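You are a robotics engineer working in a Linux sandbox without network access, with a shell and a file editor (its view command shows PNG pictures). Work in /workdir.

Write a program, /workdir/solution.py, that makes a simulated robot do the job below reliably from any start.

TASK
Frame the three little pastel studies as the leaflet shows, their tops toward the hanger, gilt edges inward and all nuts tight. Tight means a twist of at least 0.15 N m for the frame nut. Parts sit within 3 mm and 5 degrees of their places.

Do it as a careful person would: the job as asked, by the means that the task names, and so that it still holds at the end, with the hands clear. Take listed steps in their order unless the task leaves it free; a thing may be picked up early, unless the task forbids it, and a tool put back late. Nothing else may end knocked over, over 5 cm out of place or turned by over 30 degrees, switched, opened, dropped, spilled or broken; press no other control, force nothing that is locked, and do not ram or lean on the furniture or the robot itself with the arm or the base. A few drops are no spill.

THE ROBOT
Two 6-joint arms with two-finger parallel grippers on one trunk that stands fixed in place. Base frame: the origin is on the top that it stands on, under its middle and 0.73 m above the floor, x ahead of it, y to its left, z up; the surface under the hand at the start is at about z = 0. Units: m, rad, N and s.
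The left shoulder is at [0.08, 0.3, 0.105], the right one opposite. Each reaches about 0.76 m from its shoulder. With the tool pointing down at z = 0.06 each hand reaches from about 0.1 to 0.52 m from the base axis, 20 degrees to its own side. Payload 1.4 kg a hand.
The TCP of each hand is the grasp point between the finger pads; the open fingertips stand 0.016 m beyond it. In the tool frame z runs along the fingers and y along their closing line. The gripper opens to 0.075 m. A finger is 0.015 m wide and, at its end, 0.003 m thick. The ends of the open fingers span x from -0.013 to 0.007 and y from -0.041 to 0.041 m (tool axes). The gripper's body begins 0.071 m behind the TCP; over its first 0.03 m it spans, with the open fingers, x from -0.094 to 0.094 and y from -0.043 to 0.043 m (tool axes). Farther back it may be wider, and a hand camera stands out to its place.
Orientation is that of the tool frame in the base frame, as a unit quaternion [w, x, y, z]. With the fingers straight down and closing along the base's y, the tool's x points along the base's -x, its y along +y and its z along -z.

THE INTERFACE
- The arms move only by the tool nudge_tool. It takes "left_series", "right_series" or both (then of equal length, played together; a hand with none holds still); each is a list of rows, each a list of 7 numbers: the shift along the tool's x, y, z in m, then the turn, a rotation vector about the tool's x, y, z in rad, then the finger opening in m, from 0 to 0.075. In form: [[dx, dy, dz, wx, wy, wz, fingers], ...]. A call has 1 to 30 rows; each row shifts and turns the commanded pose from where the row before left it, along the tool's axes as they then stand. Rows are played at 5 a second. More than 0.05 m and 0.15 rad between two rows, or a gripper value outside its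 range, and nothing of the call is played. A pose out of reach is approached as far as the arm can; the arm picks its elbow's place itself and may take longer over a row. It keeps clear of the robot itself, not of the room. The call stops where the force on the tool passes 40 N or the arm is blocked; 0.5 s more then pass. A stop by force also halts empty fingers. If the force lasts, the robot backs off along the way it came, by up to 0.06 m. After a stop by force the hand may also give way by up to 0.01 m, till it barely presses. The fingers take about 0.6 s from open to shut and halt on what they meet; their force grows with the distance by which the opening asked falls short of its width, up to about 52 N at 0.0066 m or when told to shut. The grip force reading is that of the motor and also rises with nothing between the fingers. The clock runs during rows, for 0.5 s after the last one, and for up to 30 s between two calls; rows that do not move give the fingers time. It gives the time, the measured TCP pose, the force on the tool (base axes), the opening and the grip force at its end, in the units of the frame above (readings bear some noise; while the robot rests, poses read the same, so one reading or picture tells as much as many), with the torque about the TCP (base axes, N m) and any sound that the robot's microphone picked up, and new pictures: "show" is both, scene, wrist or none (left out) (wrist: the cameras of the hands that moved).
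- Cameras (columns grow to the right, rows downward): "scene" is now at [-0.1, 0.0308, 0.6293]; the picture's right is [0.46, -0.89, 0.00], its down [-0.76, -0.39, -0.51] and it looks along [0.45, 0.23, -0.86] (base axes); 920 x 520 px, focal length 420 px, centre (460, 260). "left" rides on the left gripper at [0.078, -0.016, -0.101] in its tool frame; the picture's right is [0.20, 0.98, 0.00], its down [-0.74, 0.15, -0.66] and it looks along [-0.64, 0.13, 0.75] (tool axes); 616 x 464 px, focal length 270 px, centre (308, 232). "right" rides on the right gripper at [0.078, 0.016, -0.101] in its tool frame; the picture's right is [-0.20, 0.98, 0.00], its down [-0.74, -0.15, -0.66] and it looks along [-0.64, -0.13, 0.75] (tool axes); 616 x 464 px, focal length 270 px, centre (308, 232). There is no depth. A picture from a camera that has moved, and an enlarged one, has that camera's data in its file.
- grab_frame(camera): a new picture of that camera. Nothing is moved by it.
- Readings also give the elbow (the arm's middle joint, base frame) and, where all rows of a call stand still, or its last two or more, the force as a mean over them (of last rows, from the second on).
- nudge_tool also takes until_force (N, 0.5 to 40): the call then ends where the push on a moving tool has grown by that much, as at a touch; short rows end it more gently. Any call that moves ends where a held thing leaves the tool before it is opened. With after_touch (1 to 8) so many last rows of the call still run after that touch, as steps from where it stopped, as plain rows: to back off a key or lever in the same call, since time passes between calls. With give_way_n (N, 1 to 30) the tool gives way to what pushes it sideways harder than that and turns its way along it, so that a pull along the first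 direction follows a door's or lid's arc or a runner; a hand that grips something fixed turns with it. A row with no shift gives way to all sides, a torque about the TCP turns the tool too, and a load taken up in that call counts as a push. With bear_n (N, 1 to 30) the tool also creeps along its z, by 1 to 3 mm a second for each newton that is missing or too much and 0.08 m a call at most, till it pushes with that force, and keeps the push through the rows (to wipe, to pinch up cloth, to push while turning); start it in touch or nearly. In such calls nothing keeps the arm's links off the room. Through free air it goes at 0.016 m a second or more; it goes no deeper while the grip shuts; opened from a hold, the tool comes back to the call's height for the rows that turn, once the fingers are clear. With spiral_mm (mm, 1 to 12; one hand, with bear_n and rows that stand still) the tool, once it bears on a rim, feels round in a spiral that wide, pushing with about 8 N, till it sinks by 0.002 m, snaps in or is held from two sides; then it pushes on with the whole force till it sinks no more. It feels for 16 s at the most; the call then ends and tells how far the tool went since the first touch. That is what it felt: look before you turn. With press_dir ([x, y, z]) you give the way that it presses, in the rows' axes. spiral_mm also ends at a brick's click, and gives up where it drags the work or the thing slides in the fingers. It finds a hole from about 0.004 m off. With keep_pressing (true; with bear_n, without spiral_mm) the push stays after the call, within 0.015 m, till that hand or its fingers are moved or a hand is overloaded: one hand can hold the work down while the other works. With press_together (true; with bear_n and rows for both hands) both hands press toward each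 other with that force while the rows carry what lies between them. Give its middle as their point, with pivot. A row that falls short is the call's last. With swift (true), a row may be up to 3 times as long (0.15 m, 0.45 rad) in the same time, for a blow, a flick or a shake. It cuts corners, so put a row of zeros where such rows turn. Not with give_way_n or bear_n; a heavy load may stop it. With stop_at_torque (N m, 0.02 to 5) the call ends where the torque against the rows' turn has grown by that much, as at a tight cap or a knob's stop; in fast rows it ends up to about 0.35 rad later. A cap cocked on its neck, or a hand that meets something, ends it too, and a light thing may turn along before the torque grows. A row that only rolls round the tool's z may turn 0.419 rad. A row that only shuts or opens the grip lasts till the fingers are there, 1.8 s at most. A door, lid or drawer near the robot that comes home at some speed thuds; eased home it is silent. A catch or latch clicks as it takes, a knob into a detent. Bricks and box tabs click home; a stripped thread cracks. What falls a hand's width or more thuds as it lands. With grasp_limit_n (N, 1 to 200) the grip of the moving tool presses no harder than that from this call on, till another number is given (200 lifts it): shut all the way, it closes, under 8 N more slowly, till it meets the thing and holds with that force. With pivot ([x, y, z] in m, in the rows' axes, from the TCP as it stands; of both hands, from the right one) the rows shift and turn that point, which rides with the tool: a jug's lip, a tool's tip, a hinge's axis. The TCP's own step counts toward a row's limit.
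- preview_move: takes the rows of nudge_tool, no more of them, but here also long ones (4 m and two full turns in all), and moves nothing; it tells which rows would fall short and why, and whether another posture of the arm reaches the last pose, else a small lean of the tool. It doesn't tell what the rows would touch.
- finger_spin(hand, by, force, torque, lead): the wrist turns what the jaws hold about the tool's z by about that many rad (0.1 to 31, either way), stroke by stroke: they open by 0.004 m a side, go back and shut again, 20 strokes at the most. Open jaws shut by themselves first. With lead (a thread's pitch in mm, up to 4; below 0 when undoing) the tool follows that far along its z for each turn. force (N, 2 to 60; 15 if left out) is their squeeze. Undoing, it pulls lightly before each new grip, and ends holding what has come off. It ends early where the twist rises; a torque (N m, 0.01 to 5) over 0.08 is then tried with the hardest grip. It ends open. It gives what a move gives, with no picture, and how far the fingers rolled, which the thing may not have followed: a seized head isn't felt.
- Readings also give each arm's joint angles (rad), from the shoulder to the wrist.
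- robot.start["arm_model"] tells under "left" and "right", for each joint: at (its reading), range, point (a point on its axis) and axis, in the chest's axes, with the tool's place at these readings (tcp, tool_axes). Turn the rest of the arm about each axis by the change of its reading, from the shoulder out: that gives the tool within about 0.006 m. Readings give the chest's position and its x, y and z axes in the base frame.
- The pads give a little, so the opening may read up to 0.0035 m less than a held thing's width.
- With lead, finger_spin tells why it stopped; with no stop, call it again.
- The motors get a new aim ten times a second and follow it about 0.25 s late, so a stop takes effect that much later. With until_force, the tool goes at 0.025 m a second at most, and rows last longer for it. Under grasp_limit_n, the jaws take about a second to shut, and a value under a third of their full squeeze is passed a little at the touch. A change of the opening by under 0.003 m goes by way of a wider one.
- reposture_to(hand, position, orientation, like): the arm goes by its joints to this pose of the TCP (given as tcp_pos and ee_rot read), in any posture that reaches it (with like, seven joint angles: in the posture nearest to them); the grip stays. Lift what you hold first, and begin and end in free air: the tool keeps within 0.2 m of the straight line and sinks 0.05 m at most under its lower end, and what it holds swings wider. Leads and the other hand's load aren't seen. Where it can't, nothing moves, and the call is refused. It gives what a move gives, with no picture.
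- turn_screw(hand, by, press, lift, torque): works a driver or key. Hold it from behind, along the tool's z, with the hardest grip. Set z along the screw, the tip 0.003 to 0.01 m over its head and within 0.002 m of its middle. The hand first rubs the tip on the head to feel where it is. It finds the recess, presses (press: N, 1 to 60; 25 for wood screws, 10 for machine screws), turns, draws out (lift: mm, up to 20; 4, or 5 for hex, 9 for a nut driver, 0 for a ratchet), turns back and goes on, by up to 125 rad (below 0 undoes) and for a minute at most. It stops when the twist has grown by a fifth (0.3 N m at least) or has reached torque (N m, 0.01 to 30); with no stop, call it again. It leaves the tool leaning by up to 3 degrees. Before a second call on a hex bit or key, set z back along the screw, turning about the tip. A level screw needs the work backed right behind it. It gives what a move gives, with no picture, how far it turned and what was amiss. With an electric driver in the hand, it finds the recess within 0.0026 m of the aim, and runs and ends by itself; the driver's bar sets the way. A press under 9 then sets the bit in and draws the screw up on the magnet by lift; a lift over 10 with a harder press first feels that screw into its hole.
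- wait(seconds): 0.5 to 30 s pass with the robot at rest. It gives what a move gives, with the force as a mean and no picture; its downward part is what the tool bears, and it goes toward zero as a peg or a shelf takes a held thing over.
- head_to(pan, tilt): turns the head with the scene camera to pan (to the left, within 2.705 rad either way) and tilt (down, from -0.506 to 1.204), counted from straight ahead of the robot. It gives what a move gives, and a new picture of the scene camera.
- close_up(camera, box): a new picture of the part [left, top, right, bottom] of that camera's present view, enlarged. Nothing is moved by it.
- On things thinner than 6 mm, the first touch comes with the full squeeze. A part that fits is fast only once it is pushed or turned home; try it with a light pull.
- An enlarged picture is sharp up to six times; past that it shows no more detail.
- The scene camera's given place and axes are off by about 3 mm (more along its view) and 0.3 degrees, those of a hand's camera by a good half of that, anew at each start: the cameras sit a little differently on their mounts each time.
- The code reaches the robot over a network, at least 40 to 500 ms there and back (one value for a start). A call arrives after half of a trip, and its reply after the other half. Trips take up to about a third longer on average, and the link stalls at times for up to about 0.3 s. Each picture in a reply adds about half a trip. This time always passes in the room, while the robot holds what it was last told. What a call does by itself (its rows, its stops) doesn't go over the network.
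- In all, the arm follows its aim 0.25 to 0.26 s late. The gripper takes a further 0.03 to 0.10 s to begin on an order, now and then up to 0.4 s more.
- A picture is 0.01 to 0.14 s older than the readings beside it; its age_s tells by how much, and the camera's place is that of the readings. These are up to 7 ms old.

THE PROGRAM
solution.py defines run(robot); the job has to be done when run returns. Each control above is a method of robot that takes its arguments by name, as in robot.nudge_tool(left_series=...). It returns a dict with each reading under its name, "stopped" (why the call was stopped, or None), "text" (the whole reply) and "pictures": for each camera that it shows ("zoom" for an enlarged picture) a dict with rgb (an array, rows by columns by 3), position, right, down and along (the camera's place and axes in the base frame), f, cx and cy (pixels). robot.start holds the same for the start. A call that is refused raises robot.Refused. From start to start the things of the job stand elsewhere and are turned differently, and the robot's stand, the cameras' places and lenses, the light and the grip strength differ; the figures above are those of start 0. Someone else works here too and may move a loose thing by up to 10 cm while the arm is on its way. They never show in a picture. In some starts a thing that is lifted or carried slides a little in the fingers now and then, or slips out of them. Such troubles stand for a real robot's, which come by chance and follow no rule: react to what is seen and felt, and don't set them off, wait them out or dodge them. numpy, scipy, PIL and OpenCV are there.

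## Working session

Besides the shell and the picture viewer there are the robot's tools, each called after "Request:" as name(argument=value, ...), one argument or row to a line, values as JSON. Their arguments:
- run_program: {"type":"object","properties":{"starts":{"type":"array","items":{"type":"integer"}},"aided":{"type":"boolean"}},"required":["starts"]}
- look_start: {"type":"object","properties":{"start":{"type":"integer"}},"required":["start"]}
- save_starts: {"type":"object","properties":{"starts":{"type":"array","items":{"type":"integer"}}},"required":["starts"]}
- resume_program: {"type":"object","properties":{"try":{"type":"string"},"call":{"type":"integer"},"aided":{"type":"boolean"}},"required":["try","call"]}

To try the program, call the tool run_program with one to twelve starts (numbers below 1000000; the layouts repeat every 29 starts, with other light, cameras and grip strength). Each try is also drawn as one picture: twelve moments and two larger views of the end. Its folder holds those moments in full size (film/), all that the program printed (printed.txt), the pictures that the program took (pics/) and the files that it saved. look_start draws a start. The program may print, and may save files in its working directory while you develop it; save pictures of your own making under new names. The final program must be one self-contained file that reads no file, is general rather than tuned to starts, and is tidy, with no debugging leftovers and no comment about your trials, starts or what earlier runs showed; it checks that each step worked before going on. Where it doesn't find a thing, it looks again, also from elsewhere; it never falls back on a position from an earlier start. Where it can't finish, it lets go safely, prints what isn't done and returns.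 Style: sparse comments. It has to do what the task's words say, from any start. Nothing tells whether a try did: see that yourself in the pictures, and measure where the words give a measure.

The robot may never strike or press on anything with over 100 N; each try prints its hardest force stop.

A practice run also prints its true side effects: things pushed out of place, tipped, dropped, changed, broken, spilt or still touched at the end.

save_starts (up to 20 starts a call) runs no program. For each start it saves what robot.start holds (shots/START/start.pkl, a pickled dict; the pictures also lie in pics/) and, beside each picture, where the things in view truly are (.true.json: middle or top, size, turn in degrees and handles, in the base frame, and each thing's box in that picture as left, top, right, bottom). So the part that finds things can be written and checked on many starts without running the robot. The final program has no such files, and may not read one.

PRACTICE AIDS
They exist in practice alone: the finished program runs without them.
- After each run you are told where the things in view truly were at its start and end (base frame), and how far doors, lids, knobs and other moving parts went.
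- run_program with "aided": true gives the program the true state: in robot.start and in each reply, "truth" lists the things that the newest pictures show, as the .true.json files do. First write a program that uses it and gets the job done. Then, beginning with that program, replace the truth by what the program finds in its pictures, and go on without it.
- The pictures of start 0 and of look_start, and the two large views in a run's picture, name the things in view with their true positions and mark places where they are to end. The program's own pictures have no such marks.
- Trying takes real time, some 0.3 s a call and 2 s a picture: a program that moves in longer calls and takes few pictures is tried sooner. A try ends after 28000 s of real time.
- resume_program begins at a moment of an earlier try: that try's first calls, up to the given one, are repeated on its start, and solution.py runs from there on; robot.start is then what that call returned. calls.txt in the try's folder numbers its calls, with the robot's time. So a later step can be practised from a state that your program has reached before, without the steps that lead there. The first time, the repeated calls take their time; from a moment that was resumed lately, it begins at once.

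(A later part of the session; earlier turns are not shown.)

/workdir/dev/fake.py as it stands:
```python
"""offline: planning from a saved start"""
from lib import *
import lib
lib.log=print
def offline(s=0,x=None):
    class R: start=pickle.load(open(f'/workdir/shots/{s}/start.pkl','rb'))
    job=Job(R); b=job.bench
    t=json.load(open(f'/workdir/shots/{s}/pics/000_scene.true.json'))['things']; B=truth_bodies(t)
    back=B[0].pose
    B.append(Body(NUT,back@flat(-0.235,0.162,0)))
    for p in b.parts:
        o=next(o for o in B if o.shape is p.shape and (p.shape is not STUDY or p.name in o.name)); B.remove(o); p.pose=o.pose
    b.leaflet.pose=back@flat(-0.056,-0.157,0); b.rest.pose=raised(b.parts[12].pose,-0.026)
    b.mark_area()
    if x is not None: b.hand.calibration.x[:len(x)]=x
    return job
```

```bash
cd /workdir; sed -n 250,483p src/j_job.py; cat dev/dbg.py dev/lib.py dev/ed.py dev/t_ko5.py
```

```text
        """Lowers the held part while swaying it to and fro across its guides."""
        heights = np.maximum(np.linspace(start, 3 * end - 2 * start, len(SWAY)), end)
        self.hand.go([self.hand_for(moved(place, width * way), z) for way, z in zip(SWAY, heights)], step=4 * MM)

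    def thread(self, slot, place):
        hand = self.hand
        self.engage(slot, place)
        hand.trim = np.zeros(6)
        if slot.shape is NUT:
            return
        ledge = slot.ledge
        for width in (2.5, 3.5, 2.5, 4.5) if ledge > 12 * MM else ():
            hand.settle(self.hand_for(place, ledge + 3 * MM), PAD[None], 1 * MM, 0, 2)
            self.shake_down(place, ledge + 2 * MM, ledge - 7 * MM, width * MM)
            log('   ledge read', mm(self.offsets(place, ledge)))
            self.inspect(slot)
            log('   ledge seen', mm(self.offsets(place, ledge)))
            if self.offsets(place, ledge)[:, 2].max() < -2.5 * MM:
                break
        else:
            if ledge > 12 * MM:
                return
        for _ in range(4):
            height = self.offsets(place)[:, 2].mean()
            if height < 1.5 * MM:
                break
            self.shake_down(place, height, max(height - 14 * MM, -4 * MM), (2.5 if ledge < 12 * MM else 1) * MM)
            log('down', mm(self.offsets(place)), hand.force)

    def check_seat(self, slot, part, nominal):
        """Measures a part that was let go on its guides; returns how far its marks are from their places."""
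        bench, marks = self.bench, marks_of(part.shape)
        part.attach(bench.back)
        guesses, part.local = [part.local], nominal
        views = [bench.wrist_view(), bench.zoom(carry(bench.back.pose, BACK.corners))]
        bench.look({bench.back: lying(2 * MM, 1 * DEG), part: loose(0.7 * MM, 0.3 * DEG)}, views)
        best = part.support + 0.03 * (part.shape is not STUDY), part.local
        if part.shape is STUDY:
            guesses, doubt = [nominal], loose(1.5 * MM, 2 * DEG)
        else:
            guesses += [hanging(nominal, marks, np.array(heights))
                        for heights in itertools.product((0, max(slot.ledge, 4 * MM)), repeat=len(marks))]
            doubt = in_axes(part.pose, np.diag([0.6 * MM, 0.6 * MM, 3 * MM, 1.5 * DEG, 1.5 * DEG, 0.3 * DEG]) ** 2)
        for part.local in guesses:
            bench.refit(part, doubt, views, 6 * MM)
            log('      guess', mm(carry(part.local, marks)[:, 2] - nominal[2, 3]), '%.2f %d' % (part.support, part.seen))
            if part.support > best[0] or part.shape is STUDY:
                best = part.support, part.local
        part.support, part.local = best
        log('SEATED?', slot.name, mm(carry(part.local, marks) - carry(nominal, marks)), '%.2f %d' % (part.support, part.seen))
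        truth(part.name)
        if part.support < 0.6:
            raise Trouble(f'lost sight of the {part.name}')
        return carry(part.local, marks) - carry(nominal, marks)

    def press_home(self, part, hole):
        """Rubs a part to and fro with shut fingers, near a hole that hangs on its guide."""
        bench, hand = self.bench, self.hand
        spot = hole - np.sign(hole) * [min(45 * MM, abs(hole[0])), 0, 0] + part.shape.size * UP
        poke = self.plan.poke(carry(part.pose, spot), part)
        if poke is None:
            raise Trouble(f'no way to press on the {part.name}')
        self.travel(raised(poke, 14 * MM), 0)
        bench.look()
        hand.settle(raised(poke, 3 * MM), PAD[None], 1.5 * MM, 4 * MM, 4)
        strokes = SWAY * [14 * MM, min(14 * MM, part.shape.size[1] / 2), 0] @ part.pose[:3, :3].T
        hand.go([moved(raised(poke, -7 * MM), stroke) for stroke in strokes], step=5 * MM)
        hand.go([raised(poke, 25 * MM)], step=10 * MM, still=1)

    def place(self, slot, part, grip, place):
        bench, hand = self.bench, self.hand
        self.take(part, grip)
        hand.go([raised(hand.pose, 12 * MM)], step=8 * MM)
        self.travel(self.hand_for(place, slot.entry + (16 if part.shape is NUT else 12) * MM))
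        if part.shape is GLAZING:
            bench.study(part, loose(3 * MM, 1.2 * DEG))
            self.hold = part.local
        self.inspect(slot)
        (self.seat_study if part.shape is STUDY else self.thread)(slot, place)
        self.let_go(part)
        nominal = min(slot.poses, key=lambda M: norm(gap(M, place)))
        highest = {STUDY: 1.6, NUT: 9}.get(part.shape, 2.2) * MM
        for _ in range(5):
            miss = self.check_seat(slot, part, nominal)
            if miss[:, 2].max() < highest and norm(miss[:, :2]).max() < 2.2 * MM:
                slot.part, part.seated = part, True
                part.local = flat(*part.local[:2, 3], nominal[2, 3] + NUT_RUN * (part.shape is NUT), yaw_of(part.local))
            if slot.part or part.shape in (STUDY, NUT):
                return
            self.press_home(part, part.shape.holes[miss[:, 2].argmax()])

    def tighten(self, slot, way):
        """Turns the nut down stroke by stroke along way, till it holds against TWIST at the very start of one."""
        bench, hand, nut = self.bench, self.hand, slot.part
        self.travel(way[0] @ BACK_OFF, NUT_OPENING)
        first, snug = slot.turns, False
        for count in range(60):
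            if count % 5 == 0:
                bench.study(bench.back, lying(2 * MM, 1.5 * DEG))
                if bench.agreement(bench.back)[0] < 0.55:
                    raise Trouble('lost sight of the frame')
                way[:, :2, 3] = (bench.back.pose @ slot.poses[0])[:2, 3]
                hand.go(between(hand.pose, raised(way[0], 2 * MM)), step=10 * MM)
                hand.settle(raised(way[0], 2 * MM), PAD[None], 1.2 * MM, 0, 3)
                hand.trim = np.zeros(6)
            hand.grip(0)
            if abs(hand.width - girth(NUT) + 1 * MM) > 3.5 * MM:
                slot.part, nut.seated = None, False
                raise Trouble('the nut is not on its stud')
            free = not snug and slot.turns < 5
            stop = hand.play([hand.calibration.joints(M) for M in (way[:0:-2][::-1] if free else way[1:])],
                             step=(8 if snug else 35) * MM, stop_at_torque=TWIST, swift=free)
            reached = int(np.argmin([norm(gap(M, hand.pose)[3:]) for M in way]))
            log('stroke', count, reached, stop, hand.torque, hand.force, fd(gap(way[reached], hand.pose)), fmt(bench.back.pose))
            hand.grip(NUT_OPENING)
            if stop and 'torque' not in stop:
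                raise Trouble(f'the arm stopped: {stop}')
            slot.turns += (STROKE[0] - STROKE[reached]) / (2 * np.pi)
            nut.local = raised(slot.poses[0], max(NUT_RUN - slot.turns * PITCH, 0))
            slot.tight, snug = bool(stop) and snug and reached < 4, bool(stop)
            if slot.tight or slot.turns > first + 12:
                break
            hand.go(raised(way[:reached + 1:3][::-1], 2 * MM), still=1, swift=True)
        hand.go(between(hand.pose, hand.pose @ BACK_OFF), step=12 * MM)
        if slot.tight and slot.turns * PITCH < 0.8 * NUT_RUN:
            slot.tight = self.check_seat(slot, nut, slot.poses[0])[0, 2] < 2.5 * MM
        log('TIGHT', slot.tight, slot.turns)
        if not slot.tight:
            raise Trouble('the nut does not get tight')
        nut.local = slot.poses[0]

    def fetch(self, slots, anyway=False):
        """Brings nearer a part for one of the slots that is hard to take up; tells whether it did."""
        bench, plan = self.bench, self.plan
        distance = lambda part: norm(part.pose[:3, 3] - self.hand.chain.foot)
        for part in sorted(bench.spare(), key=distance):
            mine = [slot for slot in slots if slot.name == part.name]
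            if not mine or part.shape is GLAZING or not (anyway or awkward(part, plan.takeable(part))):
                continue
            way = plan.fetching(part, mine)
            if way:
                log('PLAN fetch', part.name, fmt(part.pose), fmt(way[2]), fmt(way[1].taken))
                self.slide(part, *way)
                return True
            way = plan.raking(part) if part.shape is NUT and distance(part) > 0.48 else None
            if way:
                log('PLAN rake', fmt(part.pose), fmt(way[0]), mm(way[1]))
                self.rake(part, *way)
                return True
        return False

    def next_step(self):
        """Fills or tightens one of the slots that are due, or else makes that possible."""
        bench, plan = self.bench, self.plan
        slots = [slot for slot in self.slots if not slot.done]
        due = [slot for slot in slots if slot.stage == slots[0].stage and (slot.shape is not NUT or plan.stroke(slot) is not None)]
        for slot in due:
            if slot.part:
                log('PLAN tighten', fmt(slot.poses[0]), len(plan.stroke(slot)))
                return self.tighten(slot, plan.stroke(slot))
        ways = [(way, slot, part) for slot in due for part in bench.spare() if part.name == slot.name
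                for way in [plan.placing(slot, part)] if way]
        best = min(ways, key=lambda w: w[0][0], default=None)
        if (not best or best[0][0] > 3) and self.fetch(due):
            return
        if best:
            (cost, grip, place), slot, part = best
            log('PLAN place', slot.name, cost, fmt(grip.taken), fmt(place))
            return self.place(slot, part, grip, place)
        handles = [b for b in bench.parts if b.seated and b.shape in (LONG_SPACER, LONG_MOULDING, SHORT_MOULDING)]
        way = plan.shifting(slots, handles) if handles else None
        if way:
            log('PLAN shift', fmt(bench.back.pose), fmt(way[2]), way[0].name, fmt(way[0].local), fmt(way[1].taken))
            self.slide(bench.back, *way)
        elif not self.fetch(due, True):
            raise Trouble(f'no way to bring the {slots[0].name} to its place')

    def put_back(self, part):
        """Returns the held part to where it was taken from."""
        hand, goal = self.hand, self.origin @ inv(part.local)
        hand.go([raised(hand.pose, 12 * MM)], step=6 * MM)
        self.travel(raised(goal, 12 * MM))
        hand.settle(goal, PAD[None], 2 * MM, 10 * MM, 7)
        self.let_go(part)

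    def withdraw(self):
        """Empties the hand without dropping anything and takes the arm out of the way."""
        bench, hand, part = self.bench, self.hand, self.bench.held
        hand.rebase()
        if part and hand.width > 1 * MM:
            with contextlib.suppress(Trouble):
                self.put_back(part)
        if bench.held:
            part.attach(None)
            part.local, bench.held = part.local if hand.width > 1 * MM else None, None
        if hand.opening < 1 * MM < hand.width:
            hand.play([], hand.width + 10 * MM, still=1)
        hand.play([self.plan.lifted(hand.q, hand.pose[2, 3] + 30 * MM)], step=10 * MM)
        hand.play([self.plan.lifted(q, 0.16) for q in (hand.q, bench.parking)], still=3)

    def work(self):
        bench, setbacks = self.bench, 0
        bench.first_survey()
        self.warm_up()
        for _ in range(90):
            if all(slot.done for slot in self.slots):
                return
            try:
                if setbacks:
                    self.withdraw()
                    bench.survey_again()
                for stray in bench.strays([bench.zoom(bench.corners())]):
                    raise Trouble(f'the {stray.name} has moved')
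                self.next_step()
                step_done(self)
                setbacks = 0
            except Trouble as trouble:
                print('Setback:', trouble)
                setback(self, trouble)
                setbacks += 1
                if setbacks > 6:
                    raise
            self.plan.whim = 0.01 + 0.3 * setbacks


def run(robot):
    job = Job(robot)
    try:
        job.work()
    except (Trouble, robot.Refused) as trouble:
        print('Giving up:', trouble)
    job.withdraw()
    left = [slot.name if slot.part is None else 'tightening a nut' for slot in job.slots if not slot.done]
    print('Not done: ' + ', '.join(left) if left else 'The studies are framed and all four nuts are tight.')
"""dev hooks: logging, overlays, checkpoints"""
import lib
from lib import *
import os, copyreg
LOG=open('log.txt','w')
def log(*a): print(*a,file=LOG,flush=True)
lib.log=log
class Spy:
    def __init__(s,robot): s.r=robot; s.start=robot.start; s.Refused=robot.Refused; s.n=0; s.truth=robot.start.get('truth'); s.last=None; s.pics=0
    def __getattr__(s,name):
        def call(**kw):
            r=getattr(s.r,name)(**kw); s.n+=1; s.last=r; s.pics+=len(r.get('pictures') or {})
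            if r.get('truth'): s.truth=r['truth']
            extra=[l for l in r['text'].split('\n') if l.strip() and not l.startswith(('left_','right_','clock','chest','head','left joints','right joints'))]
            if name not in('grab_frame','close_up') and (r['stopped'] or extra): log('   #%d'%s.n,name,'stopped=',r['stopped'],' / '.join(extra)[:400])
            return r
        return call
SPY=[None]
_fit=lib.fit
def fit2(views,fitted,bodies,priors,reach,tries=0):
    before={b:b.local.copy() for b in priors}
    cov=_fit(views,fitted,bodies,priors,reach,tries)
    if sys._getframe(1).f_code.co_name=='search': return cov
    n=SPY[0].n
    log(' fit#%d %s reach %.0f'%(n,sys._getframe(1).f_code.co_name,reach*1e3),' '.join('%s:%.2f/%d'%(b.name[:1]+b.name.split()[-1][:3],b.support,b.seen) for b in fitted if b.seen>8))
    if len(priors)<6:
        for k,b in enumerate(priors):
            log('     ',b.name,'moved',fd(gap(b.pose@inv(b.local)@before[b],b.pose)),'sd',fd(np.sqrt(np.diag(cov))[6*k:6*k+6]),fmt(b.pose))
    for k,v in enumerate(views):
        Image.fromarray(draw(v,fitted,bodies,1.5 if v.rgb.shape[1]<700 else 1)).save('f%03d_%d.jpg'%(n,k),quality=88)
    return cov
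import sys
lib.fit=fit2
SHAPES={s.name:s for s in (BACK,STUDY,GLAZING,NUT,LEAFLET,REST,LONG_SPACER,SHORT_SPACER,LONG_MOULDING,SHORT_MOULDING)}
class P(pickle.Pickler):
    def persistent_id(s,o):
        if isinstance(o,Shape): return o.name
        if isinstance(o,Spy): return 'robot'
def checkpoint(job,tag):
    P(open('ck_%03d.pkl'%SPY[0].n,'wb')).dump(job); log('CHECKPOINT',SPY[0].n,tag,'t=%.0f'%(SPY[0].last or {}).get('clock',0),'pics',SPY[0].pics)
def restore(path,robot):
    class U(pickle.Unpickler):
        def persistent_load(s,i): return robot if i=='robot' else SHAPES[i]
    robot.n=int(path.split('ck_')[1][:-4])
    return U(open(path,'rb')).load()
def begin(robot):
    SPY[0]=Spy(robot); return SPY[0]
def truth(*names):
    log('  truth',[(t['name'][-12:],t['centre'],t['yaw'],t['tilt']) for t in SPY[0].truth or [] if any(n in t['name'] for n in names)])
lib.truth=truth
MOVES=open('moves.txt','w')
_play=Hand.play
def play2(self,path,opening=None,**kw):
    a0,q0=self.aim,self.q
    r=_play(self,path,opening,**kw)
    prev=path[-2] if len(path)>1 else a0
    print(json.dumps(dict(n=SPY[0].n,a0=list(a0),q0=list(q0),prev=list(prev),a=list(self.aim),q=list(self.q),f=list(self.force),t=list(self.torque),w=self.width,step=kw.get('step',0.035),by=sys._getframe(2).f_code.co_name+'/'+sys._getframe(3).f_code.co_name)),file=MOVES,flush=True)
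    return r
Hand.play=play2
import traceback
def steps(job,n,until=None):
    for k in range(n):
        open_=[s for s in job.slots if not s.done]
        if not open_ or until is not None and open_[0].stage>until: break
        try: job.next_step()
        except Trouble as t:
            log('TROUBLE',t); log(traceback.format_exc()[-600:]); checkpoint(job,'trouble'); return
        checkpoint(job,'step')
def measure(job,tag):
    b=job.bench; h=b.hand; cal=h.calibration
    pic=b.robot.grab_frame(camera='left')['pictures']['left']; v=b.wrist_view(pic)
    q0=h.chain.joints(camera_pose(pic)@inv(h.lens))[0]
    h.body.pose=cal.pose(q0); J=cal.slopes(q0)[:,:6]; D=loose(2*MM,0.5*DEG)+J@np.diag(np.array([.5,2,2,3,1,1])*DEG)**2@J.T
    ps=[p for p in b.parts if not p.rides(h.body)]
    fit([v],ps,b.known(),{h.body:D},35*MM,6000)
    q=cal.solve(h.pose)[0]
    sup=sum(p.support*p.seen for p in ps)/sum(p.seen for p in ps)
    log('M',tag,'q',(q0/DEG).round(1),'true-read',((q-q0)/DEG).round(2),fd(gap(cal.pose(q0),h.pose)),'sup %.2f'%sup,'F',h.force,h.torque); h.body.pose=cal.pose(h.q)
def resume(robot,*paths):
    q=np.array(robot.start['left_joint angles'])[JOINTS]
    for p in paths:
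        job=restore('/workdir/runs/%s/ck_%03d.pkl'%p,robot)
        if norm(job.hand.q-q)<0.012: log("resumed",p); upgrade(job); return job
    raise Exception('no checkpoint')
def mm(v): return (np.asarray(v)*1000).round(1).tolist()
lib.mm=mm

def upgrade(job):
    c=job.hand.calibration
    if not hasattr(c,'shyness'): c.shyness=4*MM
    b=job.bench
    if not hasattr(b,'parking'):
        b.parking=np.r_[-1.0,0.447,1.33,1.382,1.566,0.009]; job.plan.whim=0.01; job.origin=None
        for p in b.known(): p.askew=False; p.seated=any(s.part is p for s in job.slots)
        old=job.slots; job.slots=make_slots()
        for s,o in zip(job.slots,old): s.part=o.part
        b.area=(about_z(-2*DEG)[:2,:2],np.array([0.15,-0.09]),np.array([0.88,0.345]))
    for s in job.slots: s.turns=getattr(s,'turns',0.0)
def step_done(job): checkpoint(job,'step')
def setback(job,t): log('TROUBLE',t); log(traceback.format_exc()[-700:]); checkpoint(job,'trouble')
lib.step_done,lib.setback=step_done,setback
import glob, json, pickle, time
for _f in sorted(glob.glob('/workdir/src/[a-z]_*.py')):
    exec(compile(open(_f).read(),_f,'exec'))
from PIL import Image
np.set_printoptions(precision=4,suppress=True,linewidth=200)
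def save(a,n='/tmp/m.png'): Image.fromarray(np.clip(a,0,255).astype(np.uint8)).save(n)
def load(path):
    p=json.load(open(path.replace('.png','')+'.json')); p={k:(np.array(v) if isinstance(v,list) else v) for k,v in p.items()}
    p['rgb']=np.array(Image.open(path.replace('.png','')+'.png').convert('RGB')); return p
def draw(view,fitted,bodies,k=1,gamma=0.8):
    im=cv2.resize((255*(view.rgb/255.)**gamma).astype(np.uint8),None,fx=k,fy=k,interpolation=cv2.INTER_CUBIC)
    for b in fitted:
        e=edge_evidence(view,b,bodies,2*MM)
        if not e: continue
        uv=view.project(e['X']); ok=((e['strength']*np.exp(-0.5*(e['at']/1.3)**2)).max(1))>0.2
        for (u,v),o in zip(uv,ok): cv2.circle(im,(int(((u+.5)*k-.5)*16),int(((v+.5)*k-.5)*16)),14,(0,255,0) if o else (255,0,0),-1,cv2.LINE_AA,4)
    return im
SH={'frame back':BACK,'long spacer':LONG_SPACER,'short spacer':SHORT_SPACER,'long moulding':LONG_MOULDING,'short moulding':SHORT_MOULDING,'glazing sheet':GLAZING,'frame nut':NUT}
def truth_bodies(things):
    out=[]
    for t in things:
        s=SH.get(t['name'],STUDY if 'study' in t['name'] else None)
        if s is None: continue
        yaw=t['yaw']*DEG+(np.pi if s in (BACK,STUDY) else 0)
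        M=flat(t['centre'][0],t['centre'][1],t['foot_top_z'][0],yaw)
        if s is BACK: M=M@frame(None,[0,0.0115,0])
        out.append(Body(s,M,t['name']))
    return out
def qpose(r,h='left'):
    q=r[h+'_ee_rot']; return frame(Rotation.from_quat([q[1],q[2],q[3],q[0]]).as_matrix(),r[h+'_tcp_pos'])
def fmt(M): return '[%.1f %.1f %.1f | yaw %.2f lean %.2f]'%(*(M[:3,3]*1000),yaw_of(M)/DEG,lean_of(M)/DEG)
def fd(d): return '[%s | %s]'%(' '.join('%.1f'%(x*1000) for x in d[:3]),' '.join('%.2f'%(x/DEG) for x in d[3:]))
def sub(f,*pairs):
    f='/workdir/src/'+f; s=open(f).read()
    for a,b in zip(pairs[::2],pairs[1::2]):
        assert s.count(a)==1,(f,a,s.count(a))
        s=s.replace(a,b)
    open(f,'w').write(s)
def swap(f,start,end,text):
    f='/workdir/src/'+f; s=open(f).read(); a=s.index(start); b=s.index(end,a+1) if end else len(s)
    open(f,'w').write(s[:a]+text+s[b:])
from off import *
def box(Y,lo,hi):
    d=np.maximum(lo-Y,Y-hi); return norm(np.maximum(d,0))+np.minimum(d.max(-1),0)
p=np.load('/tmp/kb50.npy'); K=5
def room(ch,Q):
    M=ch.pose(Q); P=ch.points(Q); R1=spin(2,-Q[:,0])@spin(1,Q[:,1])
    H=p[:4*K].reshape(K,4)*MM; X=spread_over(M,H[:,:3]); u=p[4*K:]*MM
    Y=(X-P[0][:,None])@R1; W=X-ch.foot*[1,1,0]
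    ds=[norm(Y-np.stack([u[0]+0*Y[...,0],0*Y[...,0],np.clip(Y[...,2],u[1],0.3)],-1))-0.04]
    ds.append(box(W,np.array([-0.1,-u[3],-0.1]),np.array([u[2],u[3],u[4]])))
    return (np.stack(ds,-1)-H[:,3:4]).min((1,2))
if __name__=='__main__':
  for run,ck in (('046_start0',519),('046_start17',608),('046_start5',None),('046_start14',None),('036_start6',554)):
    f='/workdir/runs/%s/ck_%03d.pkl'%(run,ck) if ck else sorted(glob.glob('/workdir/runs/%s/ck_4*.pkl'%run))[0]
    job=restore(f); c=job.hand.calibration; ch=c.chain
    print(run,(c.x[:6]/DEG).round(1),(c.x[6:12]*1e3).round())
    pose=flat(0.156,0.250,MAT,-90*DEG) if 'start6' not in run else flat(0.156,0.250,MAT,-90*DEG)
    opts=[(yaw,al,pi,ro) for yaw in (0,180) for al in range(-72,73,8) for pi in range(-45,46,5) for ro in (0,)]
    G=np.array([straddle(SHORT_MOULDING,y*DEG,a*MM,pi*DEG,ro*DEG) for y,a,pi,ro in opts]); P=pose@G
    r=np.min([room(ch,c.solve(M)[0]) for M in (P,P@BACK_OFF,raised(P,0.04))],0); q=c.solve(P)[0]; lim=np.minimum(ch.room(q),ch.room(q+c.x[:6]))/DEG
    for lo in (40,50,72):
        ok=np.array([abs(o[1])<=lo for o in opts])&(lim>3)
        print('  ',lo,[(opts[k][:3],int(r[k]*1e3),int(lim[k])) for k in np.argsort(-r*ok)[:5]])
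```

```bash
cd /workdir; nproc; free -g; df -h /workdir | tail -1; du -sh runs; for r in 046_start5 046_start14 046_start0 046_start17 046_start20; do grep -h "strays reach" runs/$r/log.txt | grep -o "[a-z]*:[0-9.]*/[0-9]*" | awk -F'[:/]' '$2<0.75{printf "%s ",$0}'; echo; done; cat dev/off.py dev/t_plan.py dev/allplans.sh
```

```text
2
               total        used        free      shared  buff/cache   available
Mem:               3           0           3           0           0           3
Swap:              0           0           0
/dev/vda        252G  5.6G   76G   7% /
3.8G	runs
lspa:0.69/15 ggla:0.72/55 hhil:0.73/12 ggla:0.55/16 smou:0.65/77 lspa:0.00/12 lspa:0.00/38 lspa:0.01/15 lspa:0.00/38 lspa:0.01/15 lspa:0.00/38 lspa:0.01/15 lspa:0.00/38 lspa:0.01/15 lspa:0.00/8 lspa:0.00/16 smou:0.54/105 smou:0.26/10 nnut:0.64/12 lspa:0.00/13 smou:0.44/116 hhil:0.71/66 lspa:0.00/23 lspa:0.00/23 lspa:0.00/37 lspa:0.00/23 nnut:0.42/22 lspa:0.00/37 lspa:0.00/23 nnut:0.34/22 lspa:0.00/37 lspa:0.00/23 nnut:0.66/22 hhil:0.71/34 lspa:0.00/10 lspa:0.00/40 smou:0.69/121 nnut:0.38/9 lspa:0.00/41 smou:0.68/124 lspa:0.00/37 smou:0.65/130 lspa:0.00/42 smou:0.62/131 
lspa:0.36/222 smou:0.72/34 bbac:0.56/13 lmou:0.01/29 hhil:0.71/39 bbir:0.74/13 smou:0.67/140 hhil:0.74/65 bbac:0.73/37 smou:0.56/29 bbac:0.61/33 smou:0.64/131 smou:0.62/131 smou:0.62/131 smou:0.58/260 nnut:0.27/52 smou:0.62/131 smou:0.67/131 bbac:0.67/44 lmou:0.59/16 bbac:0.61/60 bbir:0.71/14 smou:0.61/119 smou:0.55/122 smou:0.47/204 nnut:0.34/56 smou:0.32/128 smou:0.32/129 
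rres:0.74/18 rres:0.72/21 lspa:0.67/15 ggla:0.74/55 ggla:0.69/15 smou:0.68/81 bbac:0.59/220 bbac:0.59/122 bbac:0.57/220 bbac:0.58/121 bbac:0.59/220 bbac:0.58/121 bbac:0.58/220 bbac:0.58/121 bbac:0.58/220 bbac:0.57/121 bbac:0.59/220 bbac:0.59/121 
lspa:0.72/17 ggla:0.64/16 smou:0.73/80 lmou:0.37/8 bbac:0.58/218 lmou:0.74/349 bbac:0.57/115 bbac:0.57/218 lmou:0.74/349 bbac:0.57/115 bbac:0.58/218 lmou:0.74/349 bbac:0.56/115 bbac:0.58/218 lmou:0.74/349 bbac:0.57/115 bbac:0.58/218 lmou:0.73/349 bbac:0.57/115 bbac:0.57/218 lmou:0.73/349 bbac:0.56/115 
bbac:0.51/493 hhil:0.71/149 ppea:0.46/100 bbac:0.49/173 ppea:0.49/51 bbac:0.15/480 hhil:0.66/149 bbir:0.63/145 ppea:0.52/99 nnut:0.70/43 nnut:0.73/10 nnut:0.73/10 nnut:0.73/10 nnut:0.73/10 nnut:0.73/10 
from lib import *
import lib
lib.log=print
SHAPES={s.name:s for s in (BACK,STUDY,GLAZING,NUT,LEAFLET,REST,LONG_SPACER,SHORT_SPACER,LONG_MOULDING,SHORT_MOULDING)}
def restore(path):
    class U(pickle.Unpickler):
        def persistent_load(s,i): return None if i=='robot' else SHAPES[i]
    job=U(open(path,'rb')).load(); c=job.hand.calibration
    if not hasattr(c,'shyness'): c.shyness=4*MM
    return job
from fake import *
import sys, resource
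job=offline(int(sys.argv[1]), eval(sys.argv[2]) if len(sys.argv)>2 else None); b=job.bench; plan=job.plan
if len(sys.argv)>3: plan.rng=np.random.default_rng(int(sys.argv[3]))
lib.mm=lambda v:(np.asarray(v)*1000).round(1).tolist()
def place(slot,part,grip,pl):
    part.pose=b.back.pose@min(slot.poses,key=lambda M:norm(gap(M,pl))); part.attach(b.back); slot.part=part; part.seated=True
def slide(load,part,grip,end): load.pose=end
def rake(nut,poke,stroke): nut.pose=moved(nut.pose,stroke)
def tighten(slot,way): slot.tight=True
job.place,job.slide,job.rake,job.tighten=place,slide,rake,tighten
def top(name):
    im=np.full((560,900,3),60,np.uint8); P=lambda X:np.c_[X[:,0]*1000,(0.42-X[:,1])*1000].astype(np.int32)
    for p in sorted(b.known(),key=lambda p:p.pose[2,3]):
        c={BACK:(200,200,200),NUT:(255,200,0),GLAZING:(100,200,255),STUDY:(0,200,0),LEAFLET:(200,100,100)}.get(p.shape,(255,255,255) if 'spacer' in p.name else (150,90,0))
        cv2.polylines(im,[cv2.convexHull(P(carry(p.pose,p.shape.corners)))],True,c,2)
    f=P(b.hand.chain.foot[None])[0]
    for r in (40,480,600): cv2.circle(im,tuple(int(v) for v in f),r,(255,0,255),1)
    ax,lo,hi=b.area; cv2.polylines(im,[P(np.array([[lo[0],lo[1]],[lo[0],hi[1]],[hi[0],hi[1]],[hi[0],lo[1]]])@ax.T)],True,(0,255,255),1)
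    save(im,name)
t00=time.time(); fails=0; nf=0
for it in range(70):
    if all(s.done for s in job.slots): print('DONE',it,'fails',nf); break
    t0=time.time()
    try: job.next_step(); fails=0
    except Trouble as t:
        fails+=1; nf+=1; print('fail',t)
        if nf==1: top('/tmp/plans/%s.png'%sys.argv[1])
        if fails>6: print('STUCK',t); break
    plan.whim=0.01+0.3*fails
    if time.time()-t0>2: print('   %.1fs'%(time.time()-t0))
print('total %.0fs, %d MB'%(time.time()-t00,resource.getrusage(resource.RUSAGE_SELF).ru_maxrss/1024))
#!/bin/bash
export OMP_NUM_THREADS=1 OPENBLAS_NUM_THREADS=1; cd /workdir/dev
seq 0 28 | xargs -P2 -I{} sh -c "python3 t_plan.py {} '$1' $2 > /tmp/plans/{}.txt 2>&1"
for s in $(seq 0 28); do echo -n "$s:$(grep -h 'STUCK\|DONE\|Error' /tmp/plans/$s.txt)/sh$(grep -c 'PLAN shift' /tmp/plans/$s.txt)/$(tail -1 /tmp/plans/$s.txt | cut -c7-) ; "; done
```

```bash
cd /workdir; for r in 046_start20 046_start5 046_start14 046_start0 046_start17; do echo $r; grep -h "^PLAN place \(pear\|hill\|birch\)\|^down \[[-0-9]\|^slid \|^SEATED? \(pear\|hill\|birch\)" runs/$r/log.txt | cut -c1-150 | head -18; done
```

```text
046_start20
PLAN place pear 0.0 [0.0 0.0 21.5 | yaw 0.00 lean 180.00] [-74.1 0.1 12.7 | yaw 0.00 lean 4.72]
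down [5.1 -4.3 1.0 | -0.21 -0.33 0.13] [0.2 1.3 0.5]
slid [3.7 -3.4 0.8 | -0.58 -0.79 0.23] [ 2.9 -1.8  2.8]
slid [2.7 -1.6 1.0 | -0.64 -0.95 0.23] [ 6.3 -3.   2.4]
slid [1.9 -0.7 1.0 | -0.69 -1.06 0.29] [ 4.8 -2.5  1.8]
SEATED? pear [[-0.8, -2.0, 3.4], [-0.2, -2.1, -0.4], [-0.8, -2.4, 3.0], [-0.2, -2.4, -0.8]] 0.96 113
PLAN place pear 0.011934885280781314 [0.0 0.0 21.5 | yaw 0.00 lean 180.00] [-74.1 0.1 12.7 | yaw 0.00 lean 4.72]
down [1.9 -2.6 -0.5 | -0.04 0.05 -0.10] [-1.   0.   1.5]
slid [1.9 -1.1 0.0 | -0.32 -0.52 0.01] [ 5.1 -2.6  3.4]
slid [1.6 -0.7 0.6 | -0.62 -1.14 -0.04] [ 3.2 -3.   2.4]
slid [0.6 0.2 0.6 | -0.55 -1.04 -0.22] [ 2.5 -1.4  1.5]
SEATED? pear [[-0.5, -0.7, 0.7], [-0.6, -0.7, -0.2], [-0.5, -0.7, 0.5], [-0.6, -0.7, -0.5]] 0.90 110
PLAN place hill 0.5855201353315163 [0.0 1.7 21.8 | yaw 90.00 lean 170.00] [73.2 0.2 16.2 | yaw 0.00 lean 12.26]
down [2.7 -1.7 -0.3 | 0.03 0.20 -0.11] [ 3.1 -0.8  3. ]
slid [3.1 -0.4 0.6 | -0.13 -0.65 0.10] [ 9.8 -2.2  2.3]
slid [2.9 0.3 0.7 | -0.16 -0.95 0.11] [ 5.6 -1.6  2.3]
slid [1.8 1.0 0.7 | -0.33 -1.39 0.19] [-2.6  0.   0.2]
SEATED? hill [[-0.2, -0.1, 0.9], [-0.0, -0.1, 2.0], [-0.2, -0.2, -0.1], [-0.0, -0.2, 1.0]] 0.95 106
046_start5
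PLAN place pear 0.0 [0.0 0.0 21.5 | yaw 0.00 lean 180.00] [-74.1 0.1 12.7 | yaw 0.00 lean 4.72]
down [1.4 -2.4 0.4 | 0.02 -0.13 0.02] [-1.5  1.8  0.6]
slid [1.2 -0.6 0.9 | -0.35 -0.84 -0.16] [ 2.7 -2.1  3.3]
slid [0.3 -0.3 1.5 | -0.61 -1.28 -0.05] [ 3.7 -2.7  1.6]
slid [0.0 0.7 1.2 | -0.53 -1.20 -0.16] [ 2.7 -2.4  2.5]
SEATED? pear [[-0.9, -0.2, 0.1], [-0.4, -0.2, -0.6], [-0.9, -0.5, 0.3], [-0.4, -0.5, -0.4]] 0.87 105
PLAN place hill 0.5246141612721701 [0.0 0.0 21.5 | yaw 0.00 lean 180.00] [73.2 0.2 16.2 | yaw 0.00 lean 12.26]
down [1.3 -2.1 -0.2 | -0.07 0.06 0.07] [3.9 0.  1.2]
slid [0.7 -0.1 0.8 | -0.22 -0.62 0.24] [ 9.7 -2.   1.2]
slid [0.5 0.7 0.5 | -0.21 -0.68 0.18] [ 4.5 -0.7  1.4]
slid [0.6 1.6 0.4 | -0.24 -0.91 0.18] [ 3.9 -1.8  0.5]
SEATED? hill [[-1.3, -0.5, 0.3], [-0.7, -0.5, 1.1], [-1.3, -0.9, -0.1], [-0.7, -0.9, 0.7]] 0.89 119
PLAN place birch 0.752697818484212 [-1.0 0.0 22.6 | yaw -90.00 lean 174.00] [-0.1 0.1 12.7 | yaw 0.00 lean 4.72]
down [1.1 -2.2 0.3 | -0.02 0.12 -0.08] [ 2.3 -0.2  0. ]
slid [0.4 -0.1 -0.1 | -0.15 -0.38 0.14] [ 4.1 -0.9  0.3]
slid [0.4 0.7 0.3 | -0.20 -0.61 0.20] [ 3.5 -1.6  0.1]
slid [0.4 2.2 0.8 | -0.24 -0.95 0.15] [ 4.7 -2.1 -0.6]
SEATED? birch [[-1.1, -0.1, 0.8], [-1.2, -0.1, -0.6], [-1.1, -0.0, 0.6], [-1.2, -0.0, -0.8]] 0.91 118
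046_start14
PLAN place pear 0.0 [0.0 0.0 21.5 | yaw 0.00 lean 180.00] [-74.1 0.1 12.7 | yaw 0.00 lean 4.72]
down [1.7 -2.0 -0.6 | -0.05 -0.08 0.03] [-0.2 -0.4  1.1]
slid [1.6 -1.5 0.5 | -0.50 -0.95 -0.09] [ 7.3 -5.1  3. ]
slid [1.6 -0.5 0.5 | -0.53 -1.07 -0.04] [ 0.2 -1.8  1.5]
slid [0.5 0.9 0.6 | -0.55 -1.12 -0.04] [ 2.4 -1.5  1.1]
SEATED? pear [[-0.3, -0.1, 0.6], [-0.5, -0.1, -0.4], [-0.3, 0.1, 0.6], [-0.5, 0.1, -0.4]] 0.92 108
PLAN place hill 0.6 [0.0 0.0 21.5 | yaw 0.00 lean 180.00] [72.7 0.2 18.0 | yaw 0.00 lean 16.19]
down [2.3 -1.6 -0.6 | -0.01 0.08 -0.00] [ 5.1 -2.   2.6]
slid [1.5 -0.8 0.8 | -0.12 -0.66 -0.05] [15.7 -3.1  2.3]
slid [0.8 0.3 0.3 | -0.41 -0.95 -0.00] [ 4.9 -2.1  0.3]
slid [0.7 1.8 0.5 | -0.43 -1.23 0.06] [ 4.2 -0.6  1.1]
SEATED? hill [[-0.7, 0.8, 0.0], [-0.7, 0.8, 1.0], [-0.7, 0.8, -0.1], [-0.7, 0.8, 0.9]] 0.86 122
PLAN place birch 0.8371057867838145 [-1.0 0.0 22.6 | yaw -90.00 lean 174.00] [-0.1 0.1 12.7 | yaw 0.00 lean 4.72]
down [2.0 -3.1 -0.1 | -0.14 0.05 0.04] [ 3.8 -1.8  2. ]
slid [1.9 -0.6 0.0 | -0.29 -0.62 0.27] [ 3.9 -1.6  1.5]
slid [1.2 -0.4 0.2 | -0.35 -0.84 0.27] [ 2.5 -1.2  1.5]
slid [0.7 0.4 0.1 | -0.34 -0.90 0.27] [ 3.2 -0.9  1.2]
SEATED? birch [[-0.7, -0.5, 0.5], [-0.8, -0.5, -0.5], [-0.7, -0.4, 0.3], [-0.8, -0.4, -0.7]] 0.91 107
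046_start0
PLAN place pear 0.0 [0.0 0.0 21.5 | yaw 0.00 lean 180.00] [-74.1 0.1 12.7 | yaw 0.00 lean 4.72]
down [2.7 -1.9 -0.0 | 0.10 0.18 0.00] [1.2 0.  2.4]
slid [2.2 -0.4 0.6 | -0.24 -0.55 -0.06] [ 3.2 -1.6  2.3]
slid [1.0 -0.0 0.7 | -0.29 -0.65 -0.06] [ 4.1 -2.7  2.7]
slid [0.8 0.8 0.6 | -0.41 -0.92 -0.12] [ 3.1 -2.5  2.3]
SEATED? pear [[-1.0, 0.1, 0.3], [-0.5, 0.1, -0.6], [-1.0, -0.2, 0.0], [-0.5, -0.2, -0.9]] 0.87 110
PLAN place hill 0.40010038116328495 [0.0 0.0 21.5 | yaw 0.00 lean 180.00] [73.2 0.2 16.2 | yaw 0.00 lean 12.26]
down [1.3 -2.8 -0.5 | -0.01 0.14 -0.14] [4.8 0.3 2.9]
slid [1.8 -0.7 0.1 | -0.19 -0.88 0.09] [ 5.7 -0.9  1.6]
slid [1.7 -0.4 0.2 | -0.22 -1.04 0.09] [ 3.3 -0.4  3.3]
slid [1.4 0.0 0.3 | -0.22 -1.16 -0.03] [ 5.3 -2.4  2.8]
SEATED? hill [[-0.7, -2.2, 3.1], [-0.6, -2.3, 0.9], [-0.7, -2.3, 2.8], [-0.6, -2.4, 0.6]] 0.95 115
PLAN place birch 0.7047081536701449 [-0.5 0.0 22.1 | yaw -90.00 lean 177.00] [-0.1 0.1 12.7 | yaw 0.00 lean 4.72]
down [3.2 -2.2 0.6 | 0.11 0.03 0.02] [-0.3  0.5  0.5]
slid [2.3 -0.4 -0.5 | -0.05 -0.70 0.25] [-4.  -0.1  1. ]
slid [2.4 0.1 -0.2 | -0.08 -0.87 0.19] [ 2.1 -0.8  1.1]
slid [1.3 1.0 0.2 | -0.09 -0.98 0.19] [ 7.9 -2.3  1. ]
SEATED? birch [[0.3, -0.6, 0.6], [0.2, -0.6, -0.3], [0.3, -0.5, 0.4], [0.2, -0.5, -0.5]] 0.92 120
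046_start17
PLAN place pear 0.036773485683437135 [0.0 0.0 21.5 | yaw 0.00 lean 180.00] [-74.1 0.1 12.7 | yaw 0.00 lean 4.72]
down [0.7 -1.6 -0.4 | 0.07 -0.14 0.08] [ 1.3 -1.2  1.5]
slid [0.6 -0.7 0.4 | -0.31 -0.91 0.08] [ 5.1 -2.   3.4]
slid [0.4 -0.0 0.6 | -0.43 -1.23 -0.15] [ 2.  -1.3  2.4]
slid [0.0 1.0 0.6 | -0.54 -1.50 -0.33] [ 4.1 -2.5  3.3]
SEATED? pear [[-0.6, 0.3, 1.1], [-0.7, 0.3, 0.4], [-0.6, 0.3, 0.5], [-0.7, 0.3, -0.2]] 0.94 115
PLAN place hill 0.5821778956991169 [0.0 1.7 21.8 | yaw 90.00 lean 170.00] [73.2 0.2 16.2 | yaw 0.00 lean 12.26]
down [3.2 -1.5 0.0 | 0.08 -0.46 0.14] [ 3.9 -0.5  2.7]
slid [1.8 0.4 0.4 | -0.18 -0.67 -0.27] [ 4.6 -0.5  1.7]
slid [1.6 0.6 0.5 | -0.43 -1.00 -0.27] [ 8.7 -1.3  2.9]
slid [0.6 1.1 0.6 | -0.48 -1.19 -0.39] [ 3.8 -0.6  1.5]
SEATED? hill [[-0.2, -0.1, 0.8], [-0.3, -0.1, 1.3], [-0.2, -0.0, 0.0], [-0.4, -0.0, 0.5]] 0.95 97
PLAN place birch 1.125 [-1.6 0.0 23.0 | yaw 90.00 lean 171.00] [-0.1 0.1 12.7 | yaw 0.00 lean 4.72]
down [1.6 -2.0 0.0 | 0.06 -0.06 0.08] [ 3.6 -1.8  0.9]
slid [1.3 0.4 0.4 | -0.16 -0.64 0.20] [ 4.5 -3.3  0.6]
slid [-0.7 1.1 0.2 | -0.11 -0.65 -0.03] [-2.6  0.7  0. ]
SEATED? birch [[-1.1, 0.3, 0.6], [-1.0, 0.3, 0.1], [-1.1, 0.2, 0.7], [-1.0, 0.2, 0.2]] 0.88 107
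```

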